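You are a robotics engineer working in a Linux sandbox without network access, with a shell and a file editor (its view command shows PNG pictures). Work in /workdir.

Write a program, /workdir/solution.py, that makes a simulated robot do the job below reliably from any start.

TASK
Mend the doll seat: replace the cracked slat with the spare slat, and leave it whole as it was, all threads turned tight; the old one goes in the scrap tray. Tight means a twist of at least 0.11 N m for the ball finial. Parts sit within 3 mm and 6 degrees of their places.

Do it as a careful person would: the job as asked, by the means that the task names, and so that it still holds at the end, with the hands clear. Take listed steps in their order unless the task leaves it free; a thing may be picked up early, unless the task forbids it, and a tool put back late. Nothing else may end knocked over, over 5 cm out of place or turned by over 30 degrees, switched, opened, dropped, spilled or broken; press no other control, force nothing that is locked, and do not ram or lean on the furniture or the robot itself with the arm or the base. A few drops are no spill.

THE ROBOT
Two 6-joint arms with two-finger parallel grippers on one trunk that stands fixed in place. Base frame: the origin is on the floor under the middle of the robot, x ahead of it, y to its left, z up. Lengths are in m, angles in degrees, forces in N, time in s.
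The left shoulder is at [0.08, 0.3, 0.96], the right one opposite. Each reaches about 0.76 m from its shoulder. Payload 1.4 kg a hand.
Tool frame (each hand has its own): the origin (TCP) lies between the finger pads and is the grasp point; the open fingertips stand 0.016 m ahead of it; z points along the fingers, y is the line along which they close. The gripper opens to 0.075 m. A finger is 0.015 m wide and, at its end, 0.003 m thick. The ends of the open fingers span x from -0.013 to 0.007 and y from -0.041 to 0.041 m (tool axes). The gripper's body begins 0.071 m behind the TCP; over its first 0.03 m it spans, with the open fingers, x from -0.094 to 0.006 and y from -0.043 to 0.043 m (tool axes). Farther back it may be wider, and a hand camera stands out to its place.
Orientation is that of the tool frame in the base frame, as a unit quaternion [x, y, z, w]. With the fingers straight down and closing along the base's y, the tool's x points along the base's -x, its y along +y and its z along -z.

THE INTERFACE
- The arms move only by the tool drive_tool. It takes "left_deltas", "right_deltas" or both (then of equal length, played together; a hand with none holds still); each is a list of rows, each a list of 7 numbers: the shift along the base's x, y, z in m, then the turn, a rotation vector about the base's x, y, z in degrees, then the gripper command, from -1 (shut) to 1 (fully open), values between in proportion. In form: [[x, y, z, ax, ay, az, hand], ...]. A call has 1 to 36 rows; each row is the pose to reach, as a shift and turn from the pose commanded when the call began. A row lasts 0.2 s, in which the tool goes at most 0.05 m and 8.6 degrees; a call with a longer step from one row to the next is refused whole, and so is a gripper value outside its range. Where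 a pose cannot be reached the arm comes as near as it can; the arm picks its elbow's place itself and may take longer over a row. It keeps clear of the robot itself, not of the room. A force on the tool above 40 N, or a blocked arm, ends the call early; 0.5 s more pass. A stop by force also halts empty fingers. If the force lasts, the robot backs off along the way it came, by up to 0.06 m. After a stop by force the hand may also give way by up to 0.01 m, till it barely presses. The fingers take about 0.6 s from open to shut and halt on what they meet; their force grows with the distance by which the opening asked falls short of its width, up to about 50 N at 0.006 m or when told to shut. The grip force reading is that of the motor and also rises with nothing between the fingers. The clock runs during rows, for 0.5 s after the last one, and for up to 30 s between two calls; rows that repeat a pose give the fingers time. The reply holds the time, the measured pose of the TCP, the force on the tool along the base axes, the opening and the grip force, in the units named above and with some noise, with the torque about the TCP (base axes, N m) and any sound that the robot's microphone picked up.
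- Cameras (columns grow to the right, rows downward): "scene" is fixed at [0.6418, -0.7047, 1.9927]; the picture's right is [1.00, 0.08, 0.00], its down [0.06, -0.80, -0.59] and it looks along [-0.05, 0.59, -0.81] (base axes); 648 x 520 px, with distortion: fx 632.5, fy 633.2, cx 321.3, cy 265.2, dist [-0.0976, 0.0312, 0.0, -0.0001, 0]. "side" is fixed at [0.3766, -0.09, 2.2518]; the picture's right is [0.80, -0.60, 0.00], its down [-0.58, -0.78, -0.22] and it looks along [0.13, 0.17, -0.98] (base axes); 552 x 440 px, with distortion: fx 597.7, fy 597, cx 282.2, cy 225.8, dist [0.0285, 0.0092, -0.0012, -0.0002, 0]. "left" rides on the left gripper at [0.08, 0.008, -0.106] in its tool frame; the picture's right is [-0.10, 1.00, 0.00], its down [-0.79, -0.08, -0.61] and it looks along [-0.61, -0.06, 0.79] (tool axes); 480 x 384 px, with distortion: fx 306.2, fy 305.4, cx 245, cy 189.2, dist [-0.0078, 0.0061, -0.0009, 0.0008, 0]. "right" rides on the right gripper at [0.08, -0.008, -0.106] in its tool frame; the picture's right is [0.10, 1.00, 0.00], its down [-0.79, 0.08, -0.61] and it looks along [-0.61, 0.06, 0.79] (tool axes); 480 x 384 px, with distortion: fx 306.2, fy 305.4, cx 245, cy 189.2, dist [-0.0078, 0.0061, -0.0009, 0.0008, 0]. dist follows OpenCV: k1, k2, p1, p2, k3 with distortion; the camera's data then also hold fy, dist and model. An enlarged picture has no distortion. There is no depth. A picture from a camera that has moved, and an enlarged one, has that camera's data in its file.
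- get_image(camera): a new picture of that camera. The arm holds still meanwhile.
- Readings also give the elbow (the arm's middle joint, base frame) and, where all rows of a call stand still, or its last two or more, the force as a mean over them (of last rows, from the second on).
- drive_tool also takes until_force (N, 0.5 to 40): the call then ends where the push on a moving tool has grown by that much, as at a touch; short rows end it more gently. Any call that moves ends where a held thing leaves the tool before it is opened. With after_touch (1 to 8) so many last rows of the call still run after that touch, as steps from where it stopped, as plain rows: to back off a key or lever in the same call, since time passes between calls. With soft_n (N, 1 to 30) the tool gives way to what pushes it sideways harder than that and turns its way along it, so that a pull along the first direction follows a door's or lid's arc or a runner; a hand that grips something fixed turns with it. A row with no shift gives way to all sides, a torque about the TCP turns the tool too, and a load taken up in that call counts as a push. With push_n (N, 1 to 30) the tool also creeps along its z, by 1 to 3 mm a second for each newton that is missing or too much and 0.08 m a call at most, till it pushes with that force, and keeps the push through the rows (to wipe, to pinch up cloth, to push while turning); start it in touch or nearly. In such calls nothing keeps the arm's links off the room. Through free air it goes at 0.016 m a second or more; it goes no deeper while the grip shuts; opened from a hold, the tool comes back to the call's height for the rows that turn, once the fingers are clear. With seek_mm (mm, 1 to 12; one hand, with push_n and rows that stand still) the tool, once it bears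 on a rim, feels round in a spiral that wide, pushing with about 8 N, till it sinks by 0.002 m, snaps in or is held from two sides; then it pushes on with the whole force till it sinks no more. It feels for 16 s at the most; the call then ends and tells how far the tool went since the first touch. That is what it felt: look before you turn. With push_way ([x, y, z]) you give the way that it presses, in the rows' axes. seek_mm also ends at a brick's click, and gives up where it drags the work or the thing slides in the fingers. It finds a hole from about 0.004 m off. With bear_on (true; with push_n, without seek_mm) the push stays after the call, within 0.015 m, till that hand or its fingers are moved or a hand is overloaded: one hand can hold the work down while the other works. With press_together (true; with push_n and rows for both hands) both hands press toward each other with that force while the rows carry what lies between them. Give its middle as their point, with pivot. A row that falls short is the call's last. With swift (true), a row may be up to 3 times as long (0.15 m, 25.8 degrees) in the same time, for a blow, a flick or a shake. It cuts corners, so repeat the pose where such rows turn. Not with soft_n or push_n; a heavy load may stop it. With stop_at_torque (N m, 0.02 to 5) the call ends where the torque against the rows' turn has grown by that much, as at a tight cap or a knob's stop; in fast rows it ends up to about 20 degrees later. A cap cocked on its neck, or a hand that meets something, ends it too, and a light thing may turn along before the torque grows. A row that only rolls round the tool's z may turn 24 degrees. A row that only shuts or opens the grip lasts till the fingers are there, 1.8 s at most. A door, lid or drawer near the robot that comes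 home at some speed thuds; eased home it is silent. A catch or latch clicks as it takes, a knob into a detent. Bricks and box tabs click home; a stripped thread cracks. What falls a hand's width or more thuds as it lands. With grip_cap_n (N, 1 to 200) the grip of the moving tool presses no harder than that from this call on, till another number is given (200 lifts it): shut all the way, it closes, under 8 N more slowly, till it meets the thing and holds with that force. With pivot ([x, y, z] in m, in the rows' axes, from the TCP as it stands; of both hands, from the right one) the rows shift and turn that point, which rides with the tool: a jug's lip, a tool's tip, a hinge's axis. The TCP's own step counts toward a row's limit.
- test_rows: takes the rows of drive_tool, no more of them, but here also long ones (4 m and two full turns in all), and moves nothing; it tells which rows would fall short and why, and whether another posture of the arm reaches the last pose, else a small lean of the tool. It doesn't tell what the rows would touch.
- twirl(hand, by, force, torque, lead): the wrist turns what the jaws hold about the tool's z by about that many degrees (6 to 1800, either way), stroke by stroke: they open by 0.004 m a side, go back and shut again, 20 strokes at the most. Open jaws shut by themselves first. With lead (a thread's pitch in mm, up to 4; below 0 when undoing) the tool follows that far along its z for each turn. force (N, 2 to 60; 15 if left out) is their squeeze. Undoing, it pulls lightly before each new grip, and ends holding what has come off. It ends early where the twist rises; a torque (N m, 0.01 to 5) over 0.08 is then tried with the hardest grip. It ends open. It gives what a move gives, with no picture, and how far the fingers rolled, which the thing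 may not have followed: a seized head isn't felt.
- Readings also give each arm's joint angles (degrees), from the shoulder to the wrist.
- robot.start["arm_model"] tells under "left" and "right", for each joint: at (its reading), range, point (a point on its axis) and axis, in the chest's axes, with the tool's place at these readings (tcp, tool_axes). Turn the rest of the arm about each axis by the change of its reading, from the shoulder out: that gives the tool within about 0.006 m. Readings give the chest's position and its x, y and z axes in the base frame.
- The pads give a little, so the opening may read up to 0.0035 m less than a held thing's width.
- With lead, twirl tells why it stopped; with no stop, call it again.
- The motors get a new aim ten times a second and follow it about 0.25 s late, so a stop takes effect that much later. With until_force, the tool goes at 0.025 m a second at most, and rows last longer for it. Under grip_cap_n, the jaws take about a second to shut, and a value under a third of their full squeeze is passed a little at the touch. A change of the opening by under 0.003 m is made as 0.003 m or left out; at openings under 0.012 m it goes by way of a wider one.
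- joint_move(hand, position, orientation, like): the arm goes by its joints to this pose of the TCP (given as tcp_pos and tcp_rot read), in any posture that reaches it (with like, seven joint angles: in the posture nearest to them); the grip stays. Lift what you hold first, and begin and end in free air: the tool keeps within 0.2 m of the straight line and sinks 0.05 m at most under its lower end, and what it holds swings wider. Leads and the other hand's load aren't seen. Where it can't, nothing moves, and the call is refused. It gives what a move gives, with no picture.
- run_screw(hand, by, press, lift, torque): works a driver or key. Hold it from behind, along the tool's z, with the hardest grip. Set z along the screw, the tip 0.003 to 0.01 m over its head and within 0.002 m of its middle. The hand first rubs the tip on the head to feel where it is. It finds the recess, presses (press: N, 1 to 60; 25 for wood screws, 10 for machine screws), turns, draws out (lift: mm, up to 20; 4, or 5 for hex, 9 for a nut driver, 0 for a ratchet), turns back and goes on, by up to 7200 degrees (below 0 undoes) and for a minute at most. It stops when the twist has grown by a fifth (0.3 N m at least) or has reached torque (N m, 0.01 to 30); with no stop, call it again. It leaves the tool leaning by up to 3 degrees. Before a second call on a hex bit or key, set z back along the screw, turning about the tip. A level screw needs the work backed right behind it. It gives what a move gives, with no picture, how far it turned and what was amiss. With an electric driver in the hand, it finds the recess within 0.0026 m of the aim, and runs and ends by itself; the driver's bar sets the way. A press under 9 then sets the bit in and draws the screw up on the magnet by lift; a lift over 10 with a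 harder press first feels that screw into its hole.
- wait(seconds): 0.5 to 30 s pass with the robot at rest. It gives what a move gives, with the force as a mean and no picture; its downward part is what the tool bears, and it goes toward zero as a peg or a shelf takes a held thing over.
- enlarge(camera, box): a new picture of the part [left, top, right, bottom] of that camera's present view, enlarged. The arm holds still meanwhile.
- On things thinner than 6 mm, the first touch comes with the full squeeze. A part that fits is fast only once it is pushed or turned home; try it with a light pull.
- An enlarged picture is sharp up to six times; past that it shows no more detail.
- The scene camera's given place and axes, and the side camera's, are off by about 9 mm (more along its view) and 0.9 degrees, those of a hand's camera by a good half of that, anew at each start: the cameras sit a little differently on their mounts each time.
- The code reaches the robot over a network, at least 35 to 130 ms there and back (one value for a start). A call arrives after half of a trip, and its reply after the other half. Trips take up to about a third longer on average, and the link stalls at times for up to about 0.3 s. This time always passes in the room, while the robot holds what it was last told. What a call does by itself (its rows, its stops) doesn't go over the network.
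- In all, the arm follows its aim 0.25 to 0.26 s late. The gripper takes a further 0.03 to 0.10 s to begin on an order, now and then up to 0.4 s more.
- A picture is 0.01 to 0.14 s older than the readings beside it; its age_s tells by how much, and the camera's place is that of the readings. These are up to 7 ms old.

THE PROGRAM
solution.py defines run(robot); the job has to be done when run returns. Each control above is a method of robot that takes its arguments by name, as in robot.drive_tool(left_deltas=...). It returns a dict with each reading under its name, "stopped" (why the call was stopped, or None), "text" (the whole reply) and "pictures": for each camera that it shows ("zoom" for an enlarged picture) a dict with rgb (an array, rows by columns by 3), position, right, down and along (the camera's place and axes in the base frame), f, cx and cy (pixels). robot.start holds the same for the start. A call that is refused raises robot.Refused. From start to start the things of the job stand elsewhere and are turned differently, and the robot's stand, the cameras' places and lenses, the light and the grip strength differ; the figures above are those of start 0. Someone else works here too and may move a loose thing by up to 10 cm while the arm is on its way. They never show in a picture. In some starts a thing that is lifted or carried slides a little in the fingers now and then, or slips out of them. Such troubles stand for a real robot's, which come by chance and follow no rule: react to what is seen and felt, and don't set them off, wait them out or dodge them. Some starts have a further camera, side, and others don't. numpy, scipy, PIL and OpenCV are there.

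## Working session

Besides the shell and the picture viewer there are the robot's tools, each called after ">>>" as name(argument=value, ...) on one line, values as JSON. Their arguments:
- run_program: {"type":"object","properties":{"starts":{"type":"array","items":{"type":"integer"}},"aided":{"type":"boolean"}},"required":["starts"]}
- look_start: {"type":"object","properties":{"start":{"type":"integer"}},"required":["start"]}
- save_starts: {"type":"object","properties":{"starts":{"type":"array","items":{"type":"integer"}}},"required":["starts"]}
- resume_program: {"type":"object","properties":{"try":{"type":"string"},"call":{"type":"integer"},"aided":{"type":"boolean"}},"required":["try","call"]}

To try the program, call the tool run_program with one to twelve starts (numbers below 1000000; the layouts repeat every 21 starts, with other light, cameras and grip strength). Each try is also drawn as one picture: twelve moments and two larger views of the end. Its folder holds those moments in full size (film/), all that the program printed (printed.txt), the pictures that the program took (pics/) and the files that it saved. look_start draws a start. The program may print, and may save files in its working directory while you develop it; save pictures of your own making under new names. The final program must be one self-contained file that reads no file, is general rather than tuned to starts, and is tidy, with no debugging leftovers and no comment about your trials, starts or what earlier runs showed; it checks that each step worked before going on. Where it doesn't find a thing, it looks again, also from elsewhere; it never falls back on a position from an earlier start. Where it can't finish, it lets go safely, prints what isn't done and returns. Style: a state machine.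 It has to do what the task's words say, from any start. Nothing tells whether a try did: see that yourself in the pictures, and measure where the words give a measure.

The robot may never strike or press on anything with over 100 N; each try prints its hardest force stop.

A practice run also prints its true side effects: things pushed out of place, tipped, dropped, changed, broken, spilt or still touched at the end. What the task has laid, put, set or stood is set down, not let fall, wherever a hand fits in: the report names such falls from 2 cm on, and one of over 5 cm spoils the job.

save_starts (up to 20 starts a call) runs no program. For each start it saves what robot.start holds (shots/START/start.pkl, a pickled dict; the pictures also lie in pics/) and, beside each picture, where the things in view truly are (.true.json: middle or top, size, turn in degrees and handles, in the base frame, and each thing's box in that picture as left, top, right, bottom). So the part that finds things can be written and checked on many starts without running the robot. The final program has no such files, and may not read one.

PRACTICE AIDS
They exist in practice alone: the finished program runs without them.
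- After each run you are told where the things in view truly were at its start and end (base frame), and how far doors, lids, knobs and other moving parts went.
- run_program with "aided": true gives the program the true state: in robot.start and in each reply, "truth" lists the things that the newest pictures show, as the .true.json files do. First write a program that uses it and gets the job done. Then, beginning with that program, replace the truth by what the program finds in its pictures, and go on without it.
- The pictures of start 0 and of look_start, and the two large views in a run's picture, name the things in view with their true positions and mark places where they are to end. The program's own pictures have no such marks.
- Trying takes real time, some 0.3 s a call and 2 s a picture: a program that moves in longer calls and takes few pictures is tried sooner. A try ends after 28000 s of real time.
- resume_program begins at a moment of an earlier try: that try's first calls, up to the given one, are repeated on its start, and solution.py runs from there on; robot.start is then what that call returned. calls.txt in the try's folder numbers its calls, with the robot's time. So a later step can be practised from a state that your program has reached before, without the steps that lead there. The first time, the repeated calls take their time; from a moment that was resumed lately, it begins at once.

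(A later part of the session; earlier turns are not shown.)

View /workdir/runs/076_start103/film.png

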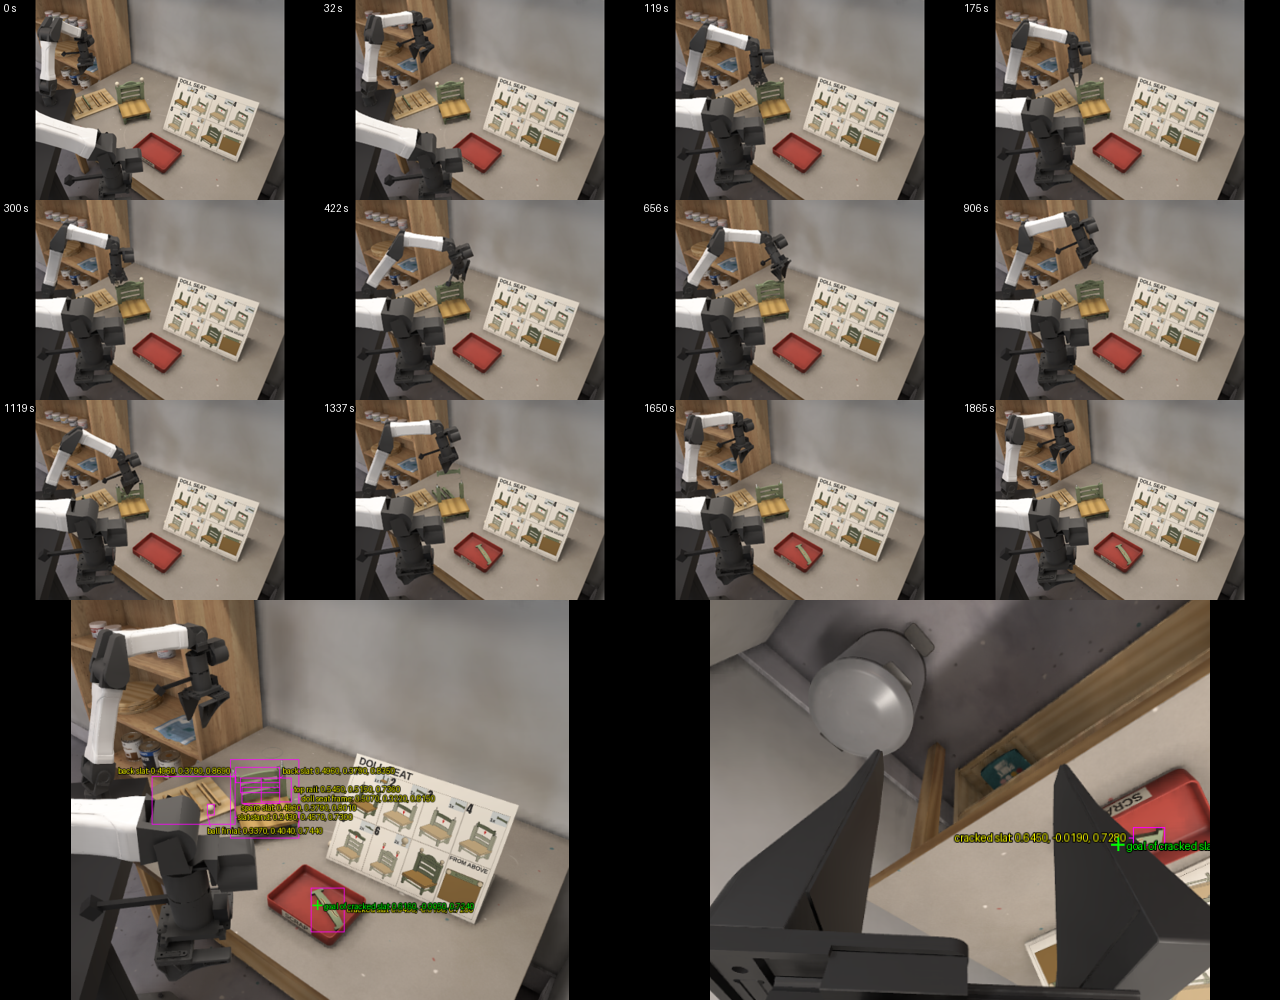

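```bash
cd /workdir/dev; wc -l p*.py; cat p4_arm.py
```

```text
   111 p1_geom.py
    75 p2_shapes.py
   357 p3_vision.py
   405 p4_arm.py
   533 p5_scene.py
   804 p6_work.py
   346 p7_job.py
    15 plot.py
    14 pm.py
     9 pos.py
  2669 total


# ---------------------------------------------------------------- the arms

JOINTS = [0, 1, 3, 4, 5, 6]
STIFFNESS = np.array([80.0, 80.0, 80.0, 10.0, 10.0, 10.0])
PLAY = np.array([0.2, 0.03, 0.08, 0.0, 0.13, 0.06]) * DEG
USUAL_LAG = np.array([[0.4, 1.25, 0.85, 1.15, 1.05, 1.0], [-0.35, -1.65, -1.3, -1.2, -1.0, -1.05]]) * DEG
TOUCH = 2.5     # the push, in N, beyond what it takes to get the shoulder moving
FULL_OPENING = 0.075
FINGERTIP = np.array([0.0062, 0.0015, 0.0155])


class Trouble(Exception):
    """A step did not work out."""


class Chain:
    """An arm's kinematics, from the model that the robot gives."""

    def __init__(self, start, side):
        model, chest = start["arm_model"][side], np.array(start["chest position"])
        self.zero = np.radians(model["at"])[JOINTS]
        self.limits = np.radians(model["range"])[JOINTS]
        self.points = np.array(model["point"])[JOINTS] + chest
        axes = np.array(model["axis"])[JOINTS]
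        self.axes = axes / np.linalg.norm(axes, axis=1, keepdims=True)
        self.tip = pose(np.array(model["tcp"]) + chest,
                        Rotation.from_matrix(np.array(model["tool_axes"]).T).as_matrix())

    def forward(self, angles):
        """The tool's pose and its Jacobian."""
        frame, axes, points = np.eye(4), [], []
        for axis, point, angle in zip(self.axes, self.points, angles - self.zero):
            axes.append(frame[:3, :3] @ axis)
            points.append(carry(frame, point))
            spin = rotation(axis * angle)
            frame = frame @ pose(point - spin @ point, spin)
        frame = frame @ self.tip
        return frame, np.vstack([np.cross(axes, frame[:3, 3] - np.array(points)).T, np.transpose(axes)])

    def solve(self, goal, seed=None):
        """Joint angles for a tool pose, or None."""
        if seed is None:
            seed = self.zero.copy()
            out = goal[:3, 3] - self.points[0]
            swing = np.arctan2(out[1], out[0])
            seed[0] = swing * self.axes[0, 2]
            seed[5] = wrap(heading(goal) + 180 - swing / DEG) * DEG * np.sign(self.axes[5, 2])
        angles = seed.copy()
        for _ in range(30):
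            frame, jacobian = self.forward(angles)
            miss = gap(frame, goal)
            if np.linalg.norm(miss) < 1e-6:
                return angles
            step = np.linalg.solve(jacobian.T @ jacobian + 1e-6 * np.eye(6), jacobian.T @ miss)
            angles = angles + step * min(1, 0.4 / np.abs(step).max())
        return None

    def room(self, angles):
        """Degrees left to the nearest joint limit."""
        if angles is None:
            return -90.0
        return np.minimum(angles - self.limits[:, 0], self.limits[:, 1] - angles).min() / DEG


class Link:
    """The robot and its latest readings."""

    def __init__(self, robot):
        self.robot, self.readings = robot, robot.start

    def call(self, name, **arguments):
        try:
            reply = getattr(self.robot, name)(**arguments)
        except self.robot.Refused as refusal:
            raise Trouble(f"{name} was refused: {refusal}") from refusal
        if "left_tcp_pos" in reply:
            self.readings = reply
        return reply

    def picture(self, camera, box=None):
        if box is None:
            return self.robot.get_image(camera=camera)["pictures"][camera]
        return self.robot.enlarge(camera=camera, box=[int(round(v)) for v in box])["pictures"]["zoom"]


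class Arm:
    """Moves one hand by its true pose: allows for the joints' friction and for what its camera saw of their error."""

    def __init__(self, link, side):
        self.link, self.side = link, side
        self.chain = Chain(link.robot.start, side)
        self.error, self.offset, self.slack = np.zeros(6), np.zeros(3), np.zeros(6)
        self.usual = self.error, self.offset
        tie = np.block([[np.eye(6), np.zeros((6, 3))], [-self.chain.forward(self.chain.zero)[1][:3], np.eye(3)]])
        self.likely_errors = tie * np.r_[np.array([1, 1, 1.5, 3, 2.5, 2.5]) * DEG, np.full(3, 6 * MM)]
        self.doubt = self.likely_errors @ self.likely_errors.T
        self.seen_at = self.motors()
        self.lag = USUAL_LAG.copy()
        self.aim = self.motors()
        self.grip = 1.0
        picture = link.robot.start["pictures"][side]
        self.mount = inverse(self.chain.forward(self.aim)[0]) @ camera_pose(picture)
        self.neutral, self.calibrated = None, False
        self.body = Body(self.tool)
        self.kick = np.full((2, 6), 1.3)

    def reading(self, name):
        return self.link.readings[f"{self.side}_{name}"]

    @property
    def opening(self):
        return self.reading("opening")

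    def motors(self):
        """The motors' angles, refined by the finer reading of the tool's pose."""
        angles = np.radians(self.reading("joint angles"))[JOINTS]
        frame, jacobian = self.chain.forward(angles)
        read = pose(self.reading("tcp_pos"), Rotation.from_quat(self.reading("tcp_rot")).as_matrix())
        trust = np.repeat([1 / 1e-4, 1 / 6e-4], 3)
        system = np.vstack([jacobian * trust[:, None], np.eye(6) / 5e-4])
        return angles + np.linalg.lstsq(system, np.r_[gap(frame, read) * trust, np.zeros(6)], rcond=None)[0]

    def joints(self):
        return self.motors() + self.slack

    def forward(self, angles):
        """The tool's true pose and its Jacobian."""
        frame, jacobian = self.chain.forward(angles + self.error)
        return shift(*self.offset) @ frame, jacobian

    @property
    def tool(self):
        return self.forward(self.joints())[0]

    def jacobian(self, point):
        """How each joint shifts and turns a thing at this point that goes with the hand."""
        frame, jacobian = self.forward(self.joints())
        jacobian[:3] += np.cross(jacobian[3:].T, point - frame[:3, 3]).T
        return jacobian

    def believe(self, tool, angles):
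        """Take this as the tool's true pose at these angles, and share the surprise out among the arm's errors."""
        travel = min(1.0, np.abs(angles - self.seen_at).max() / (30 * DEG)) + 0.02
        self.doubt += travel * np.diag(np.r_[np.full(6, 0.25 * DEG), np.full(3, 2.5 * MM)] ** 2)
        self.seen_at = angles
        for _ in range(3):
            frame, jacobian = self.forward(angles)
            effect = np.c_[jacobian, np.eye(6, 3)]
            gain = self.doubt @ effect.T @ np.linalg.inv(effect @ self.doubt @ effect.T + 1e-9 * np.eye(6))
            change = gain @ gap(frame, tool)
            self.error, self.offset = self.error + change[:6], self.offset + change[6:]
        self.doubt -= gain @ effect @ self.doubt

    def forget(self, share):
        """Draw the arm's errors back toward those that hold all over the table."""
        self.error = self.error + share * (self.usual[0] - self.error)
        self.offset = self.offset + share * (self.usual[1] - self.offset)

    def sees(self, tool, point):
        """Whether the camera shows this point ahead of the fingers with the tool at this pose."""
        right, down, along = carry(inverse(tool @ self.mount), point)
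        return abs(right) < 0.7 * along and -0.55 * along < down < 0.3 * along

    def uncertainty(self):
        """How far off the tool may be before a look."""
        return spread(4, 4, 4, 1, 1, 1) + np.repeat([0, np.sqrt(np.trace(self.doubt[3:6, 3:6]) / 3)], 3)

    def angles_for(self, tool, seed=None):
        angles = self.chain.solve(shift(*-self.offset) @ tool, None if seed is None else seed + self.error)
        return None if angles is None else angles - self.error

    def room(self, tool):
        """Degrees left to the nearest joint limit with the tool at this pose."""
        return self.chain.room(self.angles_for(tool))

    def ease(self, tool, bend=35):
        """The same, if the elbow is to keep this much of a bend: an arm that is stretched out has no reach to spare."""
        angles = self.angles_for(tool)
        return min(self.chain.room(angles), 0 if angles is None else angles[2] / DEG - bend)

    def send(self, aims, **options):
        """Play a list of motor aims, split into rows and calls that the robot accepts."""
        aims = [np.clip(aim, self.chain.limits[:, 0] + 0.2 * DEG, self.chain.limits[:, 1] - 0.2 * DEG) for aim in aims]
        rows, last = [], self.aim
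        for aim in aims:
            step = gap(self.chain.forward(last)[0], self.chain.forward(aim)[0])
            count = int(max(np.linalg.norm(step[:3]) / 0.04, np.linalg.norm(step[3:]) / (7.8 * DEG))) + 1
            rows += [last + (aim - last) * (i + 1) / count for i in range(count)]
            last = aim
        while rows:
            batch, rows = rows[:36], rows[36:]
            begin = self.chain.forward(self.aim)[0]
            steps = [gap(begin, self.chain.forward(aim)[0]) for aim in batch]
            deltas = [[*map(float, step[:3]), *map(float, step[3:] / DEG), float(self.grip)] for step in steps]
            reply = self.link.call("drive_tool", **{f"{self.side}_deltas": deltas}, **options)
            self.aim = batch[-1]
            stopped = reply["stopped"] or next((reply[key] for key in reply if "out of reach" in key), None)
            if stopped:
                self.anchor()
                return stopped
        return None

    def anchor(self):
        """Make the commanded pose a known one again."""
        self.aim = self.motors()
        frame = self.chain.forward(self.aim)[0]
        try:
            self.link.call("joint_move", hand=self.side, position=frame[:3, 3].tolist(),
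                           orientation=Rotation.from_matrix(frame[:3, :3]).as_quat().tolist(),
                           like=list(self.reading("joint angles")))
        except Trouble as trouble:
            print(trouble)

    def follow(self, path, rest=1, **options):
        """Take the motors through these angles, each aimed ahead by its friction."""
        last, ahead = self.joints(), self.aim - self.joints()
        way, run, aims = np.zeros(6), np.zeros(6), []
        mark = last.copy()
        for index, angles in enumerate(path):
            coming = path[min(index + 2, len(path) - 1)] - mark
            now = np.where(np.abs(coming) > 0.12 * DEG, np.sign(coming), way)
            run = np.where(now == way, run, 0) + np.abs(angles - last)
            way = now
            mark = np.where(way * (angles - mark) > 0, angles, mark)
            ahead = np.where(way > 0, self.lag[0] + PLAY, np.where(way < 0, self.lag[1] - PLAY, ahead))
            if not aims and np.abs(last + ahead - self.aim).max() > 0.5 * DEG:
                aims.append(0.2 * self.aim + 0.8 * (last + ahead))
            aims.append(np.where(way == 0, self.aim, angles + ahead))
            last = angles
        stopped = self.send(aims + aims[-1:] * rest, **options)
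        self.slack = np.where(way == 0, self.slack, -way * PLAY)
        if not stopped:
            seen = self.aim - self.motors()
            for row, sign in enumerate((1, -1)):
                usable = (way == sign) & (run > 0.6 * DEG) & (np.abs(seen / USUAL_LAG[row] - 1) < 0.7)
                self.lag[row, usable] += 0.35 * (seen - self.lag[row])[usable]
        return stopped

    def bear(self, path, force, ease):
        """Go on from the first of these angles through the others while exerting a force; ease takes it off again."""
        middle, half = self.lag.mean(0), (self.lag[0] - self.lag[1]) / 2
        aims = []
        for angles, motion in zip(path, np.gradient(path, axis=0)):
            load = force @ self.chain.forward(angles)[1][:3] / STIFFNESS
            way = np.clip(motion / (0.05 * DEG) + np.clip(load / half, -1, 1), -1, 1)
            aims.append(angles + middle + way * half + load)
        stopped = self.send(aims + aims[-1:] + [path[-1] + middle] * ease)
        if stopped:
            raise Trouble(f"the {self.side} arm was stopped: {stopped}")

    def plan(self, goals, speed, angles=None, turn_speed=38.0):
        """Motor angles, one set for each row, along straight lines through these tool poses."""
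        angles, path = self.joints() if angles is None else angles, []
        frame = self.forward(angles)[0]
        for goal in goals:
            step = gap(frame, goal)
            seconds = max(np.linalg.norm(step[:3]) / speed, np.linalg.norm(step[3:]) / DEG / turn_speed)
            count = max(1, int(np.ceil(seconds / 0.2)))
            parts = list(np.arange(1, count + 1) / count)
            if count > 2 and goal is goals[-1]:
                parts.insert(-1, 1 - 0.3 / count)
            for part in parts:
                angles = self.angles_for(moved(frame, step * part), angles)
                if self.chain.room(angles) < -1.0:
                    raise Trouble(f"the {self.side} arm cannot reach {moved(frame, step * part)[:3, 3].round(3)}")
                path.append(angles)
            frame = goal
        return path

    def go(self, path, **options):
        stopped = self.follow(path, **options)
        if stopped:
            raise Trouble(f"the {self.side} arm was stopped: {stopped}")

    def move(self, *goals, speed=0.1, **options):
        self.go(self.plan(goals, speed), **options)

    def nudge(self, change):
        """Step the motors by a fraction of their friction's width, with pulses of one row."""
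        goal, middle, half = self.motors() + change, self.lag.mean(0), (self.lag[0] - self.lag[1]) / 2
        for _ in range(6):
            before = self.motors()
            left = np.where(change != 0, goal - before, 0)
            active = np.abs(left) > 0.035 * DEG
            if not active.any():
                break
            which = (left[active] < 0).astype(int), np.nonzero(active)[0]
            pulse, strength = np.zeros(6), self.kick[which] + 1.6 * np.sqrt(np.abs(left[active]) / DEG)
            pulse[active] = (np.sign(left) * half)[active] * strength
            self.send([np.where(active, before, goal) + middle + pulse, goal + middle])
            share = (self.motors() - before)[active] / left[active]
            self.kick[which] = np.clip(self.kick[which] + 0.2 * np.clip(0.8 - share, -1.5, 1), 0.5, 2.4)

    def sink(self, depth, push=np.zeros(6)):
        """Lower the tool by the shoulder alone, so that no other joint breaks loose but those that push it aside."""
        angles, half = self.motors(), (self.lag[0] - self.lag[1]) / 2
        change = -depth / self.chain.forward(angles)[1][2, 1]
        parts = np.array([0, 0] * bool(push.any()) + [0, 0.35, 0.7, 1, 1])
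        aims = np.tile(angles + self.lag.mean(0) + push + half * np.clip(push / (0.2 * DEG), -1, 1), (len(parts), 1))
        aims[:, 1] = angles[1] + self.lag[int(change < 0), 1] + change * parts
        self.send(aims)

    def touch_down(self, reach=0.045):
        """Lower the hand, by this much at the most, till it or what it holds rests on something."""
        lever = abs(self.forward(self.joints())[1][2, 1])
        stride = lever * (self.lag[0, 1] / 2 + TOUCH * lever / STIFFNESS[1])
        heights, shortfall = [self.tool[2, 3]], 0.0
        while heights[0] - heights[-1] < reach:
            self.sink(stride + shortfall)
            heights.append(self.tool[2, 3])
            sunk = heights[-2] - heights[-1]
            note("sink", round(sunk * 1e3, 1), "of", round(stride * 1e3, 1))  # dev
            if len(heights) == 2 and sunk < min(0.65 * stride, 4 * MM):
                shortfall = stride - max(sunk, 0.0)     # the shoulder's friction may be higher than was reckoned
            elif sunk < 0.3 * stride:
                return self.relax()
        raise Trouble(f"the {self.side} hand finds nothing to rest on")

    def relax(self):
        """Stop pressing on whatever the hand bears against."""
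        self.send([self.motors() + self.lag.mean(0)] * 2)

    def permits(self, tools):
        """Whether the robot would let the hand go through these poses, with room for the joints' lag."""
        begin = self.chain.forward(self.aim)[0]
        solved = [self.angles_for(tool) for tool in tools]
        if min(map(self.chain.room, solved)) < 2:
            return False
        steps = [gap(begin, shift(-0.005, 0, -0.008) @ self.chain.forward(angles)[0]) for angles in solved]
        deltas = [[*map(float, step[:3]), *map(float, step[3:] / DEG), float(self.grip)] for step in steps]
        return "fall short" not in self.link.call("test_rows", **{f"{self.side}_deltas": deltas})["text"]

    def set_opening(self, width, **options):
        self.grip = float(np.clip(2 * width / FULL_OPENING - 1, -1, 1))
        self.send([self.aim] * 2, **options)

    def close(self, force):
        self.grip = -1.0
        self.send([self.aim] * 3, grip_cap_n=float(force))
        return self.opening

    def shoot(self, box=None):
        return Shot(self, self.joints(), self.opening, self.link.picture(self.side, box))

    def calibrate(self, shots):
        """Find where the camera sits on the hand from the two open fingertips, if both show clearly."""
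        views = [shot.view(Body(np.eye(4))) for shot in shots]
        brightest = np.max([view.rgb for view in views], axis=(0, 3))
        half, rays = np.mean([shot.opening for shot in shots]) / 2 + FINGERTIP[1], []
        for side in (-1, 1):
            tip = find_tip(brightest, views[0].project([FINGERTIP[0], side * half, FINGERTIP[2]]))
            if tip is None:
                return
            rays.append(views[0].rays(tip)[0])
        reach = np.linalg.lstsq(np.c_[-rays[0], rays[1]], [0, 2 * half, 0], rcond=None)[0]
        place = FINGERTIP * [1, 0, 1] - (reach[0] * rays[0] + reach[1] * rays[1]) / 2
        if np.linalg.norm(place - self.mount[:3, 3]) < 0.02:
            self.mount[:3, 3], self.neutral = place, np.median([view.neutral for view in views], axis=0)
            self.calibrated = True


class Shot(namedtuple("Shot", "arm angles opening picture")):
    """A picture from a hand's camera and how the arm stood."""

    def tool(self):
        return Body(self.arm.forward(self.angles)[0], sigma=self.arm.uncertainty())

    def view(self, tool):
        """The picture, hung on a body that stands for the tool."""
        screens = hand_pieces(tool, self.opening) + [Body(np.eye(4), TRUNK)]
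        return View(self.picture, Body(self.arm.mount, parent=tool), self.arm.neutral, screens)


def hand_pieces(tool, opening):
    fingers = [Body(shift(y=side * opening / 2), FINGERS[side], tool) for side in (-1, 1)]
    return fingers + [Body(np.eye(4), PALM, tool)]


def hand_bodies(frame, opening):
    """A whole hand with its tool at this pose; the first body stands for the tool."""
    tool = Body(frame, WRIST)
    return [tool, *hand_pieces(tool, opening)]


def camera_pose(picture):
    axes = np.c_[picture["right"], picture["down"], picture["along"]]
    return pose(picture["position"], Rotation.from_matrix(axes).as_matrix())


def find_tip(brightness, near, reach=36):
    """The top of the dark finger that enters a window of the picture from below."""
    u, v = np.round(near).astype(int) - reach
    window = cv2.resize(brightness[v:v + 2 * reach, u:u + 2 * reach], None, fx=4, fy=4, interpolation=cv2.INTER_CUBIC)
    dark, bright = np.percentile(window[-20:], 8), np.median(window[:60])
    labels = cv2.connectedComponents((window < (dark + bright) / 2).astype(np.uint8))[1]
    counts = np.bincount(labels[-1])[1:]
    if bright < 1.5 * dark or not counts.any():
        return None
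    rows, columns = np.nonzero(labels == counts.argmax() + 1)
    top = rows.min()
    if top < 8:
        return None
    return np.array([(columns[rows < top + 5].mean() + 0.5) / 4 - 0.5 + u, top / 4 - 0.5 + v])
```

```bash
cd /workdir/dev; cat p5_scene.py
```

```text
# ---------------------------------------------------------------- the things on the table

PITCH, THREAD = 1.0 * MM, 6.1 * MM
BALL, BALL_RADIUS = np.array([0, 0, 0.0191]), 0.0119
STAND_TOP, RIDGE_TOP, PLATE_TOP, POST_TOP, STUD_TOP = 0.009, 0.021, 0.064, 0.166, 0.189
TABLE_END = -0.2    # along the slat stand, from its middle
SEAT_TOP = TABLE + 0.211
SEAT_MIDDLE = np.array([0, -0.059, 0])
TIPS = np.array([0, 0, 0.0165])
UPSIDE_DOWN = shift(z=0.034) @ turn(x=180)

SEATED, PARKED, HELD, SCRAPPED = "seated", "parked", "held", "scrapped"
STANDING, LYING = spread(2, 2, 0.2, 0.5, 0.2, 2), spread(2, 2, 2, 2, 2, 2)
GRIPPED, SLIDING = spread(1, 0.5, 1, 1, 1.5, 1), spread(2, 0.5, 2, 1, 3, 1)


def top_grips(*choices):
    """Grips on a bar's faces from either end, each given by mm back from the middle, mm up from the foot, and pitch."""
    return [turn(z=sense) @ shift(-back * MM, 0, up * MM) @ fingers_down(0, pitch)
            for back, up, pitch in choices for sense in (0, 180)]


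def under_grips(*choices):
    """The like from below, for the hand that takes a bar over from the other."""
    return [turn(x=180) @ grip for grip in top_grips(*[(-ahead, -up, pitch) for ahead, up, pitch in choices])]


def edge_grips(depth, up, aheads):
    """Grips across the edges of a bar that lies on its face; the fingertips' places on it are given in mm."""
    tips = shift(0, depth * MM, up * MM) @ turn(x=90)
    choices = product((0, 13, -13), (15, 0, 30, 42), aheads, (0, 180), (0, 180))
    return [turn(z=sense) @ tips @ turn(z=yaw) @ shift(ahead * MM) @ turn(x=lean) @ fingers_down(0, pitch)
            @ shift(*-TIPS) for lean, pitch, ahead, yaw, sense in choices]


def ball_grip(yaw, pitch, depth=0.009):
    """A grip on a finial with the fingertips this far past the middle of its ball."""
    return shift(*BALL) @ fingers_down(yaw, pitch) @ shift(0.001, 0, depth - 0.016)


def about_ball(middle, rest):
    """The pose of a finial that is turned like this frame and has the middle of its ball at this point."""
    return pose(middle, rest[:3, :3]) @ shift(*-BALL)


def directions(step):
    """Frames whose z axes point all ways, about this many degrees apart."""
    return [turn(z=yaw) @ turn(y=lean) for lean in range(0, 181, step)
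            for yaw in np.linspace(0, 360, int(360 / step * np.sin(lean * DEG)) + 1, endpoint=False)]


@dataclass(eq=False)
class Kind:
    """What the parts of one sort have in common."""

    shape: list
    width: float            # between the pads, held by its faces
    girth: float            # the same, held by its edges
    lying: np.ndarray       # its pose on a surface when it has fallen over
    entry: float            # the height on the seat at which it engages
    reach: float            # from its middle to where it engages
    offsets: list = ()      # in mm, away from the camera and to its left: where to try in turn
    lead: np.ndarray = None     # how it is cocked on its way in
    grips: list = ()
    under: list = ()
    edges: list = ()


SLATS = Kind(back_slat(), width=0.008, girth=0.0195, lying=shift(z=0.004) @ turn(x=90) @ shift(z=-0.017),
             entry=POST_TOP, reach=0.062,
             offsets=[(0, 0), (0, 0), (0, 0.5), (0, -0.5), (0, 0), (0, 0.9), (0, -0.9)],
             lead=shift(-1 * MM, 0, 3 * MM) @ turn(y=2.6),
             grips=top_grips((22, 29, 15), (16, 31, 20), (22, 32.5, 15), (16, 33, 20), (12, 33, 30), (20, 32, 0)),
             under=under_grips((35, 10, 20), (45, 10, 0), (-35, 10, 20)), edges=edge_grips(-0.5, 18.3, (-32, 38)))
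RAILS = Kind(top_rail(), width=0.022, girth=0.014, lying=shift(z=0.011) @ turn(x=90) @ shift(z=-0.0165),
             entry=STUD_TOP, reach=0.072,
             offsets=[(0, 0), (-1, 0), (1, 0), (0, 0.8), (0, -0.8), (0, 0), (-2, 0), (2, 0)], lead=np.eye(4),
             grips=top_grips((35, 19.5, 10), (35, 19.5, 20), (30, 19.5, 30)),
             under=under_grips((40, 0, 10), (50, 0, 0), (-40, 0, 20)), edges=edge_grips(4, 7, (-64, 58)))
FINIALS = Kind(ball_finial(), width=0.0238, girth=0.031, lying=shift(z=BALL_RADIUS) @ turn(y=77) @ shift(*-BALL),
               entry=STUD_TOP, reach=0.0)
END_GRIPS = top_grips((0, 32, 0), (-20, 32, 0), (-40, 32, 0), (-40, 33, -6), (-46, 32, -3), (-40, 33, -12),
                      (-45, 33, -24), (-45, 33, -36))
SEAT_GRIPS = top_grips((2, 20, 10), (2, 20, 20), (2, 20, 0))


def upright(frame):
    return tilt(frame) < 30


def by_edges(grip):
    return abs(grip[2, 1]) > 0.7


class Missing(Trouble):
    """A thing is not where it was."""

    def __init__(self, thing, where="to be seen"):
        super().__init__(f"the {thing.name} is not {where}")
        self.thing = thing


class Thing(Body):
    """Something that stands on the table."""

    def __init__(self, name, shape, local, sigma=None):
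        super().__init__(local, shape, sigma=sigma)
        self.name, self.status, self.known = name, PARKED, False
        self.last_seen, self.stray = np.zeros(2), np.inf

    def may_be_at(self, points):
        """Whether the thing, while it is lost, can have got to these points."""
        return np.linalg.norm(points[..., :2] - self.last_seen, axis=-1) < self.stray


class Part(Thing):
    """A piece that comes off the seat."""

    def __init__(self, name, kind, home):
        super().__init__(name, kind.shape, home)
        self.kind, self.home = kind, home
        self.undone, self.tight = 0.0, True
        self.unsure = False     # whether it takes a close look to tell how it lies

    @property
    def homes(self):
        """Its place in the seat, one and the other way round."""
        return self.home, self.home @ turn(z=180)

    @property
    def lodgings(self):
        """The poses in the seat, level or askew, in which it may come to rest when it is let go."""
        if self.kind is FINIALS:
            return [raised(self.home, rise) for rise in (THREAD, THREAD / 3)]
        rises = np.arange(0, self.kind.entry - self.home[2, 3] + 4 * MM, 11.4 * MM)
        return [raised(self.home, (one + other) / 2) @ turn(y=(one - other) / (2 * self.kind.reach) / DEG)
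                for one, other in product(rises, rises) if abs(one - other) < 0.036]

    @property
    def at_home(self):
        return self.status == SEATED and abs(self.local[2, 3] - self.home[2, 3]) < 3 * MM

    @property
    def landmark(self):
        """What has to show in a picture for the part's place to be sure."""
        return self.parent if self.status == SEATED else self

    @property
    def grip(self):
        """The tool's pose on the part while it is held."""
        return inverse(self.local)

    def width(self, grip):
        return self.kind.girth if by_edges(grip) else self.kind.width

    def course(self, home):
        """The two ends of its way in or out, given the lower one."""
        return [home, raised(home, STUD_TOP - self.home[2, 3])]

    def hang(self, status, parent, sigma):
        """Leave the part where it is, but let it go with another body from now on."""
        self.status, self.known = status, True
        self.place(self.world if parent is None else inverse(parent.world) @ self.world, parent, sigma)


class Scene:
    """Where everything is, kept up to date from the hands' cameras."""

    def __init__(self, arms):
        self.arms = arms
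        self.seat = Thing("seat", FRAME, on_table(0, 0), spread(3, 3, 0.1, 0.1, 0.1, 2))
        self.stand = Thing("slat stand", STAND, on_table(0, 0), spread(1, 1, 0.1, 0.1, 0.1, 0.5))
        self.tray = Thing("scrap tray", TRAY, on_table(0, 0), spread(3, 3, 0.1, 0.1, 0.1, 1.5))
        self.slats = [Part(f"{name} slat", SLATS, shift(z=PLATE_TOP + 0.034 * level))
                      for level, name in enumerate(("lowest", "middle", "top"))]
        self.rail = Part("top rail", RAILS, shift(z=POST_TOP))
        self.finials = [Part(f"{name} finial", FINIALS, shift(x, 0, 0.180))
                        for name, x in (("right", -0.072), ("left", 0.072))]
        for part in (*self.slats, self.rail, *self.finials):
            self.put_home(part)
        self.spare = Part("spare slat", SLATS, self.slats[0].home)
        self.parts = [*self.slats, self.rail, *self.finials, self.spare]
        self.work_place = None
        self.leeway = 0.0       # how much of the generous room that is kept round the forearm may be given up

    @property
    def things(self):
        """Everything whose place is known, but for what has been scrapped."""
        return [thing for thing in (self.seat, self.stand, self.tray, *self.parts)
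                if thing.known and getattr(thing.parent, "known", True) and thing.status != SCRAPPED]

    @property
    def lost(self):
        return [thing for thing in (self.stand, self.seat, self.tray, *self.parts) if not thing.known]

    def group(self, root):
        return [root] + [part for part in self.parts if part.parent is root]

    def held(self, arm):
        return [part for part in self.parts if part.parent is arm.body]

    def on_seat(self, part):
        return inverse(self.seat.world) @ part.world

    def engaged(self, part):
        """Whether the part is in its grooves or on its studs."""
        frame = self.on_seat(part)
        inline = np.linalg.norm(frame[:2, 3] - part.home[:2, 3]) < 0.02 and upright(frame)
        return inline and -5 * MM < frame[2, 3] - part.home[2, 3] and frame[2, 3] < STUD_TOP + 3 * MM

    def put_home(self, part, height=None):
        """Note that the part is in the seat: in its place, or at this height over it."""
        part.status, part.known = SEATED, True
        local = part.home if height is None else raised(part.home, height - part.home[2, 3])
        rise = 2.0 if part.kind is FINIALS else 0.5
        part.place(local, self.seat, spread(0.3, 0.3, rise, 0.3, 0.3, 0.3))

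    def on_stand(self, frame):
        x, y = carry(inverse(self.stand.world), frame[:3, 3])[:2]
        return abs(x) < 0.11 and abs(y) < 0.14

    def put_aside(self, part):
        """Note that the part stands or lies where it is."""
        frame, on_stand = part.world, self.on_stand(part.world)
        level = on_table(*frame[:2, 3], heading(frame)) @ shift(z=STAND_TOP * on_stand)
        stands = upright(frame) and abs(frame[2, 3] - level[2, 3]) < 0.012
        if stands:
            part.place(level)
        part.hang(PARKED, self.stand if on_stand else None, STANDING if stands else LYING)
        part.unsure = part.kind is FINIALS and not stands

    def lose(self, thing):
        """Note that the thing has to be looked for: near its last place, and farther afield each time."""
        if not thing.known:
            thing.stray += 0.07
            return
        for arm in self.arms:
            arm.body.place(arm.tool)
        if thing in self.parts:
            thing.hang(PARKED, None, LYING)
        thing.known, thing.last_seen, thing.stray = False, thing.world[:2, 3], 0.2

    def clearance(self, tool, opening, load=(), ignore=()):
        """The gap that the hand at this pose, with its (part, grip) load, leaves to everything else."""
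        pieces = hand_bodies(tool, opening)
        lowest = min(carry(piece.world, solid.points)[:, 2].min() for piece in pieces for solid in piece.shape)
        skipped = [part for part, _ in load] + list(ignore)
        pieces += [Body(inverse(grip), part.shape, pieces[0]) for part, grip in load]
        others = [thing for thing in self.things if thing not in skipped] + [Body(self.stand.world, OFF_TABLE)]
        return min(0.04 if lowest > TABLE - 2 * MM else lowest - TABLE,
                   clearance(pieces, [Body(np.eye(4), TRUNK), *others]),
                   clearance([Body(tool, FOREARM)], others) + self.leeway)

    # ---- keeping track

    @staticmethod
    def best_fit(trials, bodies, target, enough=2.0, rate=None, lead=0.0):
        """Run trials, each of which sets up and gives a fit, and keep the one that suits the target best.

        The first one starts with a lead over the others."""
        before, best = [(body, body.local) for body in bodies], None
        for trial in trials:
            for body, local in before:
                body.local = local
            fit = trial()
            found, expected = fit.support(*target)
            score = rate(found, expected) if rate else fit.score(target) + 0.3 * fit.score()
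            if best is None or score > best[0]:
                best = score + lead * (best is None), fit, found, expected, [body.local for body in bodies]
            if found >= enough * expected and best[1] is fit:
                break
        for body, local in zip(bodies, best[4]):
            body.local = local
        return best[1:4]

    def look(self, arm, target, details=(), blur=8.0, loose=None):
        """Fit the hand and the things to a new picture, and to enlargements round (body, point, zoom) details.

        A loose part is one that may have swivelled between the pads."""
        shot, things, hand = arm.shoot(), self.things, arm.body
        for other in self.arms:
            other.body.sigma = None
        edge_on = target.status == HELD     # a bar that is held out shows where it is, but hardly how it is turned
        hand.place(arm.tool, sigma=spread(5, 5, 5, 0.1, 0.1, 0.1) if edge_on else arm.uncertainty())
        for thing in things:
            if thing.status == PARKED:
                thing.expected = thing.local
        views, bodies = [shot.view(hand)], things + [hand]
        for other in self.arms:
            views[0].screens += [] if other is arm else hand_bodies(other.tool, other.opening)
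        before = [body.local for body in bodies]

        def trial(x, y, width):
            hand.local = hand.expected @ shift(x, y)
            return Fit(views, things, width)

        def swivel(gripped, angle):
            loose.place(shift(z=0.008) @ turn(y=angle) @ shift(z=-0.008) @ gripped, hand, SLIDING)
            return Fit(views, things, 5.0)

        starts = [(0, 0, blur), (0, 0, 4.0), (0, 0, 24.0)]
        starts += [(0.012 * x, 0.012 * y, 10.0) for x, y in ((0, 1), (0, -1), (1, 0), (-1, 0))]
        fit, found, expected = self.best_fit([partial(trial, *start) for start in starts], bodies,
                                             self.group(target), 0.75)
        if expected >= 12 and found < 0.45 * expected and fit.score(self.group(target)) < 5:
            show(fit, self, arm)  # dev
            for body, local in zip(bodies, before):
                body.local = local
            raise Missing(target)
        if loose:
            swivels = [partial(swivel, loose.local, angle) for angle in (0, 6, -6, 12, -12, 20, -20)]
            self.best_fit(swivels, bodies, [loose], lead=1.5)
            loose.expected = loose.local
        if details:
            boxes = [views[0].box(carry(body.world, point), zoom) for body, point, zoom in details]
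            fit = Fit(views + [arm.shoot(box).view(hand) for box in boxes], things, 5.0)
        arm.believe(hand.world, shot.angles)
        if target is self.seat:
            self.recentre(arm, shot.angles)
        show(fit, self, arm)  # dev
        return fit

    def orient(self, finial, fit):
        """If the held finial does not suit these pictures, find which way it points."""
        found, expected = fit.support(finial)
        if found >= 0.65 * expected:
            return
        hand, gripped = finial.parent, finial.local

        def trial(rest):
            finial.place(about_ball(carry(gripped, BALL), gripped @ rest), hand, spread(3, 3, 3, 10, 10, 1))
            return Fit(fit.views, [finial], 9.0)

        hand.sigma = None
        _, best, out_of = self.best_fit([partial(trial, rest) for rest in directions(30)], [finial], [finial])
        note("orient", found, expected, best, out_of, mmdeg(gap(gripped, finial.local)))  # dev
        finial.place(finial.local if best / out_of > found / expected + 0.15 else gripped, hand, GRIPPED)

    def gauge(self, bar, fit):
        """Note how far down in the seat these pictures show a slat or the rail."""
        def trial(frame):
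            bar.place(frame, self.seat, spread(1, 1, 3, 1, 2, 1))
            return Fit(fit.views, fit.bodies, 9.0)

        trials = [partial(trial, frame) for frame in bar.lodgings]
        _, found, expected = self.best_fit(trials, fit.free, [bar], 0.85)
        note("gauge", bar.name, found, expected, mmdeg(gap(bar.home, bar.local))); tr(self.arms[0].link, bar.name[-4:], "back")  # dev
        if found < 0.5 * expected:
            raise Missing(bar, "in its place")
        if bar.local[2, 3] - bar.home[2, 3] > 3.5 * MM:
            raise Trouble(f"the {bar.name} has stuck short of its place")
        self.put_home(bar)

    def recentre(self, arm, angles):
        """The hand and the seat can drift together unseen: draw both a little toward where the joints have the hand."""
        hand = arm.body.world
        arm.forget(0.15)
        x, y, *_, yaw = gap(hand, arm.forward(angles)[0])
        move = shift(*hand[:2, 3] + (x, y)) @ turn(z=yaw / DEG) @ shift(*-hand[:2, 3])
        arm.body.local, self.seat.local = move @ hand, move @ self.seat.local
        arm.believe(arm.body.world, angles)

    def apart(self, part, fit):
        """The held part's pose on the seat by these pictures, allowing that the seat may have been lifted along."""
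        seat, hand = self.seat, part.parent
        before = [(body, body.local, body.sigma) for body in (*self.group(seat), hand, part)]
        seat.place(seat.local, sigma=spread(6, 6, 6, 4, 4, 3))
        hand.sigma = None
        Fit(fit.views, self.group(seat) + [part], 10.0)
        result = self.on_seat(part)
        for body, local, sigma in before:
            body.local, body.sigma = local, sigma
        return result

    # ---- searching

    def views(self, shots):
        """These pictures, each hung on a tool of its own that carries what the hand holds."""
        views = [shot.view(shot.tool()) for shot in shots]
        for shot, view in zip(shots, views):
            view.screens += [Body(part.local, part.shape, view.camera.parent) for part in self.held(shot.arm)]
        return views

    def resting(self):
        return [thing for thing in self.things if thing.status != HELD]

    def may_rest(self, part, frame):
        """Whether the part in this pose would be borne by the table or a thing on it, and take up no other's room."""
        others = [other for other in self.resting() if other is not part] + [Body(self.seat.world, UNDER_SEAT)]
        height = min(carry(frame, solid.points)[:, 2].min() for solid in part.shape) - TABLE
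        apart = clearance([Body(frame, part.shape)], others)
        over_table = carry(inverse(self.stand.world), frame[:3, 3])[0] > TABLE_END
        twin = any(np.linalg.norm(other.world[:3, 3] - frame[:3, 3]) < 0.01 for other in others if other in self.parts)
        return over_table and not twin and height > -6 * MM and apart > -4 * MM and min(height, apart) < 0.015

    def settle(self, root, views, options, sigma, least, share):
        """Try a thing at these (pose, view) options; gives the best fit, if enough of the thing's edges show in it."""
        group, usual, small = self.group(root), root.sigma, root in self.parts
        shown = group + self.resting()
        bodies = shown + [view.camera.parent for view in views]
        before = [body.local for body in bodies]

        def trial(frame, view):
            root.place(frame, sigma=sigma)
            fit = Fit([view], shown, 8.0 if small else 16.0)
            if not small:
                return fit
            return Fit([other for other in views if other is view or other.shows(root.world[:3, 3])], shown, 9.0)

        def rate(found, expected):
            return found - 0.7 * expected if found >= least and self.may_rest(root, root.world) else -np.inf

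        trials = [partial(trial, *option) for option in options]
        fit, found, expected = self.best_fit(trials, bodies, group, rate=rate if small else None)
        note("find", root.name, found, expected, len(fit.views), (root.world[:3, 3] * 1e3).round(), round(tilt(root.world)), round(heading(root.world)))  # dev
        root.known = found >= max(least, share * expected) and (not small or self.may_rest(root, root.world))
        if not root.known:
            for body, local in zip(bodies, before):
                body.local = local
        root.place(root.local, sigma=usual)
        return fit if root.known else None

    def likely(self, root, views, rests, count):
        """The (pose, view) options that suit the colours best, for a thing that rests like one of these frames."""
        options, others, last = [], self.resting(), root.local
        for root.local in rests:
            options += [(*guess, view) for view in views
                        for guess in guesses(view, root, self.group(root), others, root.may_be_at, 3)]
        root.local = last
        taken = Body(self.seat.world, UNDER_SEAT if self.seat.known else ())
        options = [option for option in options if clearance([Body(option[1], root.shape)], [taken]) > -6 * MM]
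        return [option[1:] for option in sorted(options, key=lambda option: -option[0])[:count]]

    def find(self, thing, shots):
        """Search these pictures for the seat, the stand or the tray; tells whether it is there."""
        views = self.views(shots)
        options = self.likely(thing, views, [on_table(0, 0)], 8)
        fit = self.settle(thing, views, options, spread(25, 25, 0.1, 0.1, 0.1, 12), 35, 0.6)
        if fit:
            shot = shots[views.index(fit.views[0])]
            shot.arm.believe(fit.views[0].camera.parent.world, shot.angles)
        return thing.known

    def find_part(self, part, shots):
        """Search these pictures for a part that is back in the seat, or stands or lies somewhere."""
        views, former = self.views(shots), part.world
        if self.find_in_seat(part, views):
            return True
        if part.kind is FINIALS:
            options = self.ball_options(part, views)
        else:
            floors = [on_table(0, 0) @ shift(z=height) for height in (0, STAND_TOP, RIDGE_TOP, PLATE_TOP)]
            options = self.likely(part, views, floors[:2], 4)
            options += self.likely(part, views, [floor @ part.kind.lying for floor in floors[:1] + floors[2:]], 8)
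        if options and self.settle(part, views, options, spread(8, 8, 8, 8, 8, 8), 20, 0.65):
            if part.world[:3, 0] @ former[:3, 0] < 0:   # both ends look alike: keep them as they were
                part.place(part.world @ turn(z=180))
            self.put_aside(part)
            part.unsure = part.kind is FINIALS
        return part.known

    def find_in_seat(self, part, views):
        home = self.seat.world @ part.home
        taken = any(other.status == SEATED and other.home is part.home for other in self.parts)
        if taken or not part.may_be_at(home[:3, 3]):
            return False
        nearest = min(views, key=lambda view: np.linalg.norm(view.project(home[:3, 3]) - view.middle))
        options = [(self.seat.world @ frame, nearest) for frame in part.lodgings]
        if self.settle(part, views, options, spread(1, 1, 4, 1, 2, 1), 20, 0.7):
            self.put_home(part, max(part.home[2, 3], self.on_seat(part)[2, 3]))
            if part.kind is FINIALS:
                part.undone, part.tight = min(part.local[2, 3] - part.home[2, 3], THREAD), False
        return part.known

    def ball_options(self, finial, views):
        """(pose, view) options for a finial that stands or lies where several pictures show something round."""
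        def on_plate(points):
            return np.linalg.norm(points - carry(self.seat.world, SEAT_MIDDLE + [0, 0, PLATE_TOP]), axis=-1) < 0.1

        def on_table_top(points):
            return finial.may_be_at(points) & (carry(inverse(self.stand.world), points)[..., 0] > TABLE_END)

        floors = (STAND_TOP / 2, on_table_top), (PLATE_TOP, on_plate)
        balls = [(*guess, view) for view in views for floor, allowed in floors
                 for guess in ball_guesses(view, self.resting(), BALL_RADIUS, TABLE + floor + BALL_RADIUS, allowed, 3)
                 if guess[0] > 0]

        def backing(option):
            agreed = {view: score for score, ball, view in balls[::-1] if np.linalg.norm(ball - option[1]) < 0.015}
            return option[0] + sum(sorted(agreed.values())[-3:])

        distinct = []
        for _, ball, view in sorted(balls, key=backing, reverse=True):
            if all(np.linalg.norm(ball - other) > 0.025 for other, _ in distinct):
                distinct.append((ball, view))
        rests = [np.eye(4), turn(y=180)]
        rests += [turn(z=yaw) @ turn(y=lean) for lean, step in ((77, 45), (130, 90)) for yaw in range(0, 360, step)]
        return [(about_ball(ball, rest), view) for ball, view in distinct[:3] for rest in rests]

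    def adjust(self, shots, blur):
        """Make the arms' errors and the places of the large things agree with all these pictures."""
        roots, sightings = [thing for thing in (self.seat, self.stand, self.tray) if thing.known], []
        for shot in shots:
            tool, before = shot.tool(), [(thing, thing.local) for thing in self.things]
            fit = Fit([shot.view(tool)], self.things, blur)
            for root in roots:
                found, expected = fit.support(*self.group(root))
                if found >= max(40, 0.65 * expected):
                    sightings.append((shot, root, inverse(root.world) @ tool.world))
            for thing, local in before:
                thing.local = local
        arms, frames = list(dict.fromkeys(shot.arm for shot in shots)), [root.local for root in roots]

        def misfit(values):
            errors, moves = values[:9 * len(arms)].reshape(-1, 9), values[9 * len(arms):].reshape(-1, 3)
            for arm, error in zip(arms, errors):
                error = arm.likely_errors @ error
                arm.error, arm.offset = error[:6], error[6:]
            for root, frame, (x, y, yaw) in zip(roots, frames, moves):
                root.local = frame @ shift(0.03 * x, 0.03 * y) @ turn(z=6 * yaw)
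            return np.concatenate([values] + [gap(shot.arm.forward(shot.angles)[0], root.world @ tool)
                                              / spread(3, 3, 3, 0.6, 0.6, 0.6) for shot, root, tool in sightings])

        unknowns = np.zeros(9 * len(arms) + 3 * len(roots))
        result = least_squares(misfit, unknowns, loss="soft_l1", f_scale=2, max_nfev=12)
        misfit(result.x)
        covariance = np.linalg.inv(result.jac.T @ result.jac)
        for at, arm in zip(range(0, 99, 9), arms):
            arm.doubt = arm.likely_errors @ covariance[at:at + 9, at:at + 9] @ arm.likely_errors.T
            arm.usual = arm.error, arm.offset
        note("adjust", len(sightings), round(result.cost, 1))  # dev
```

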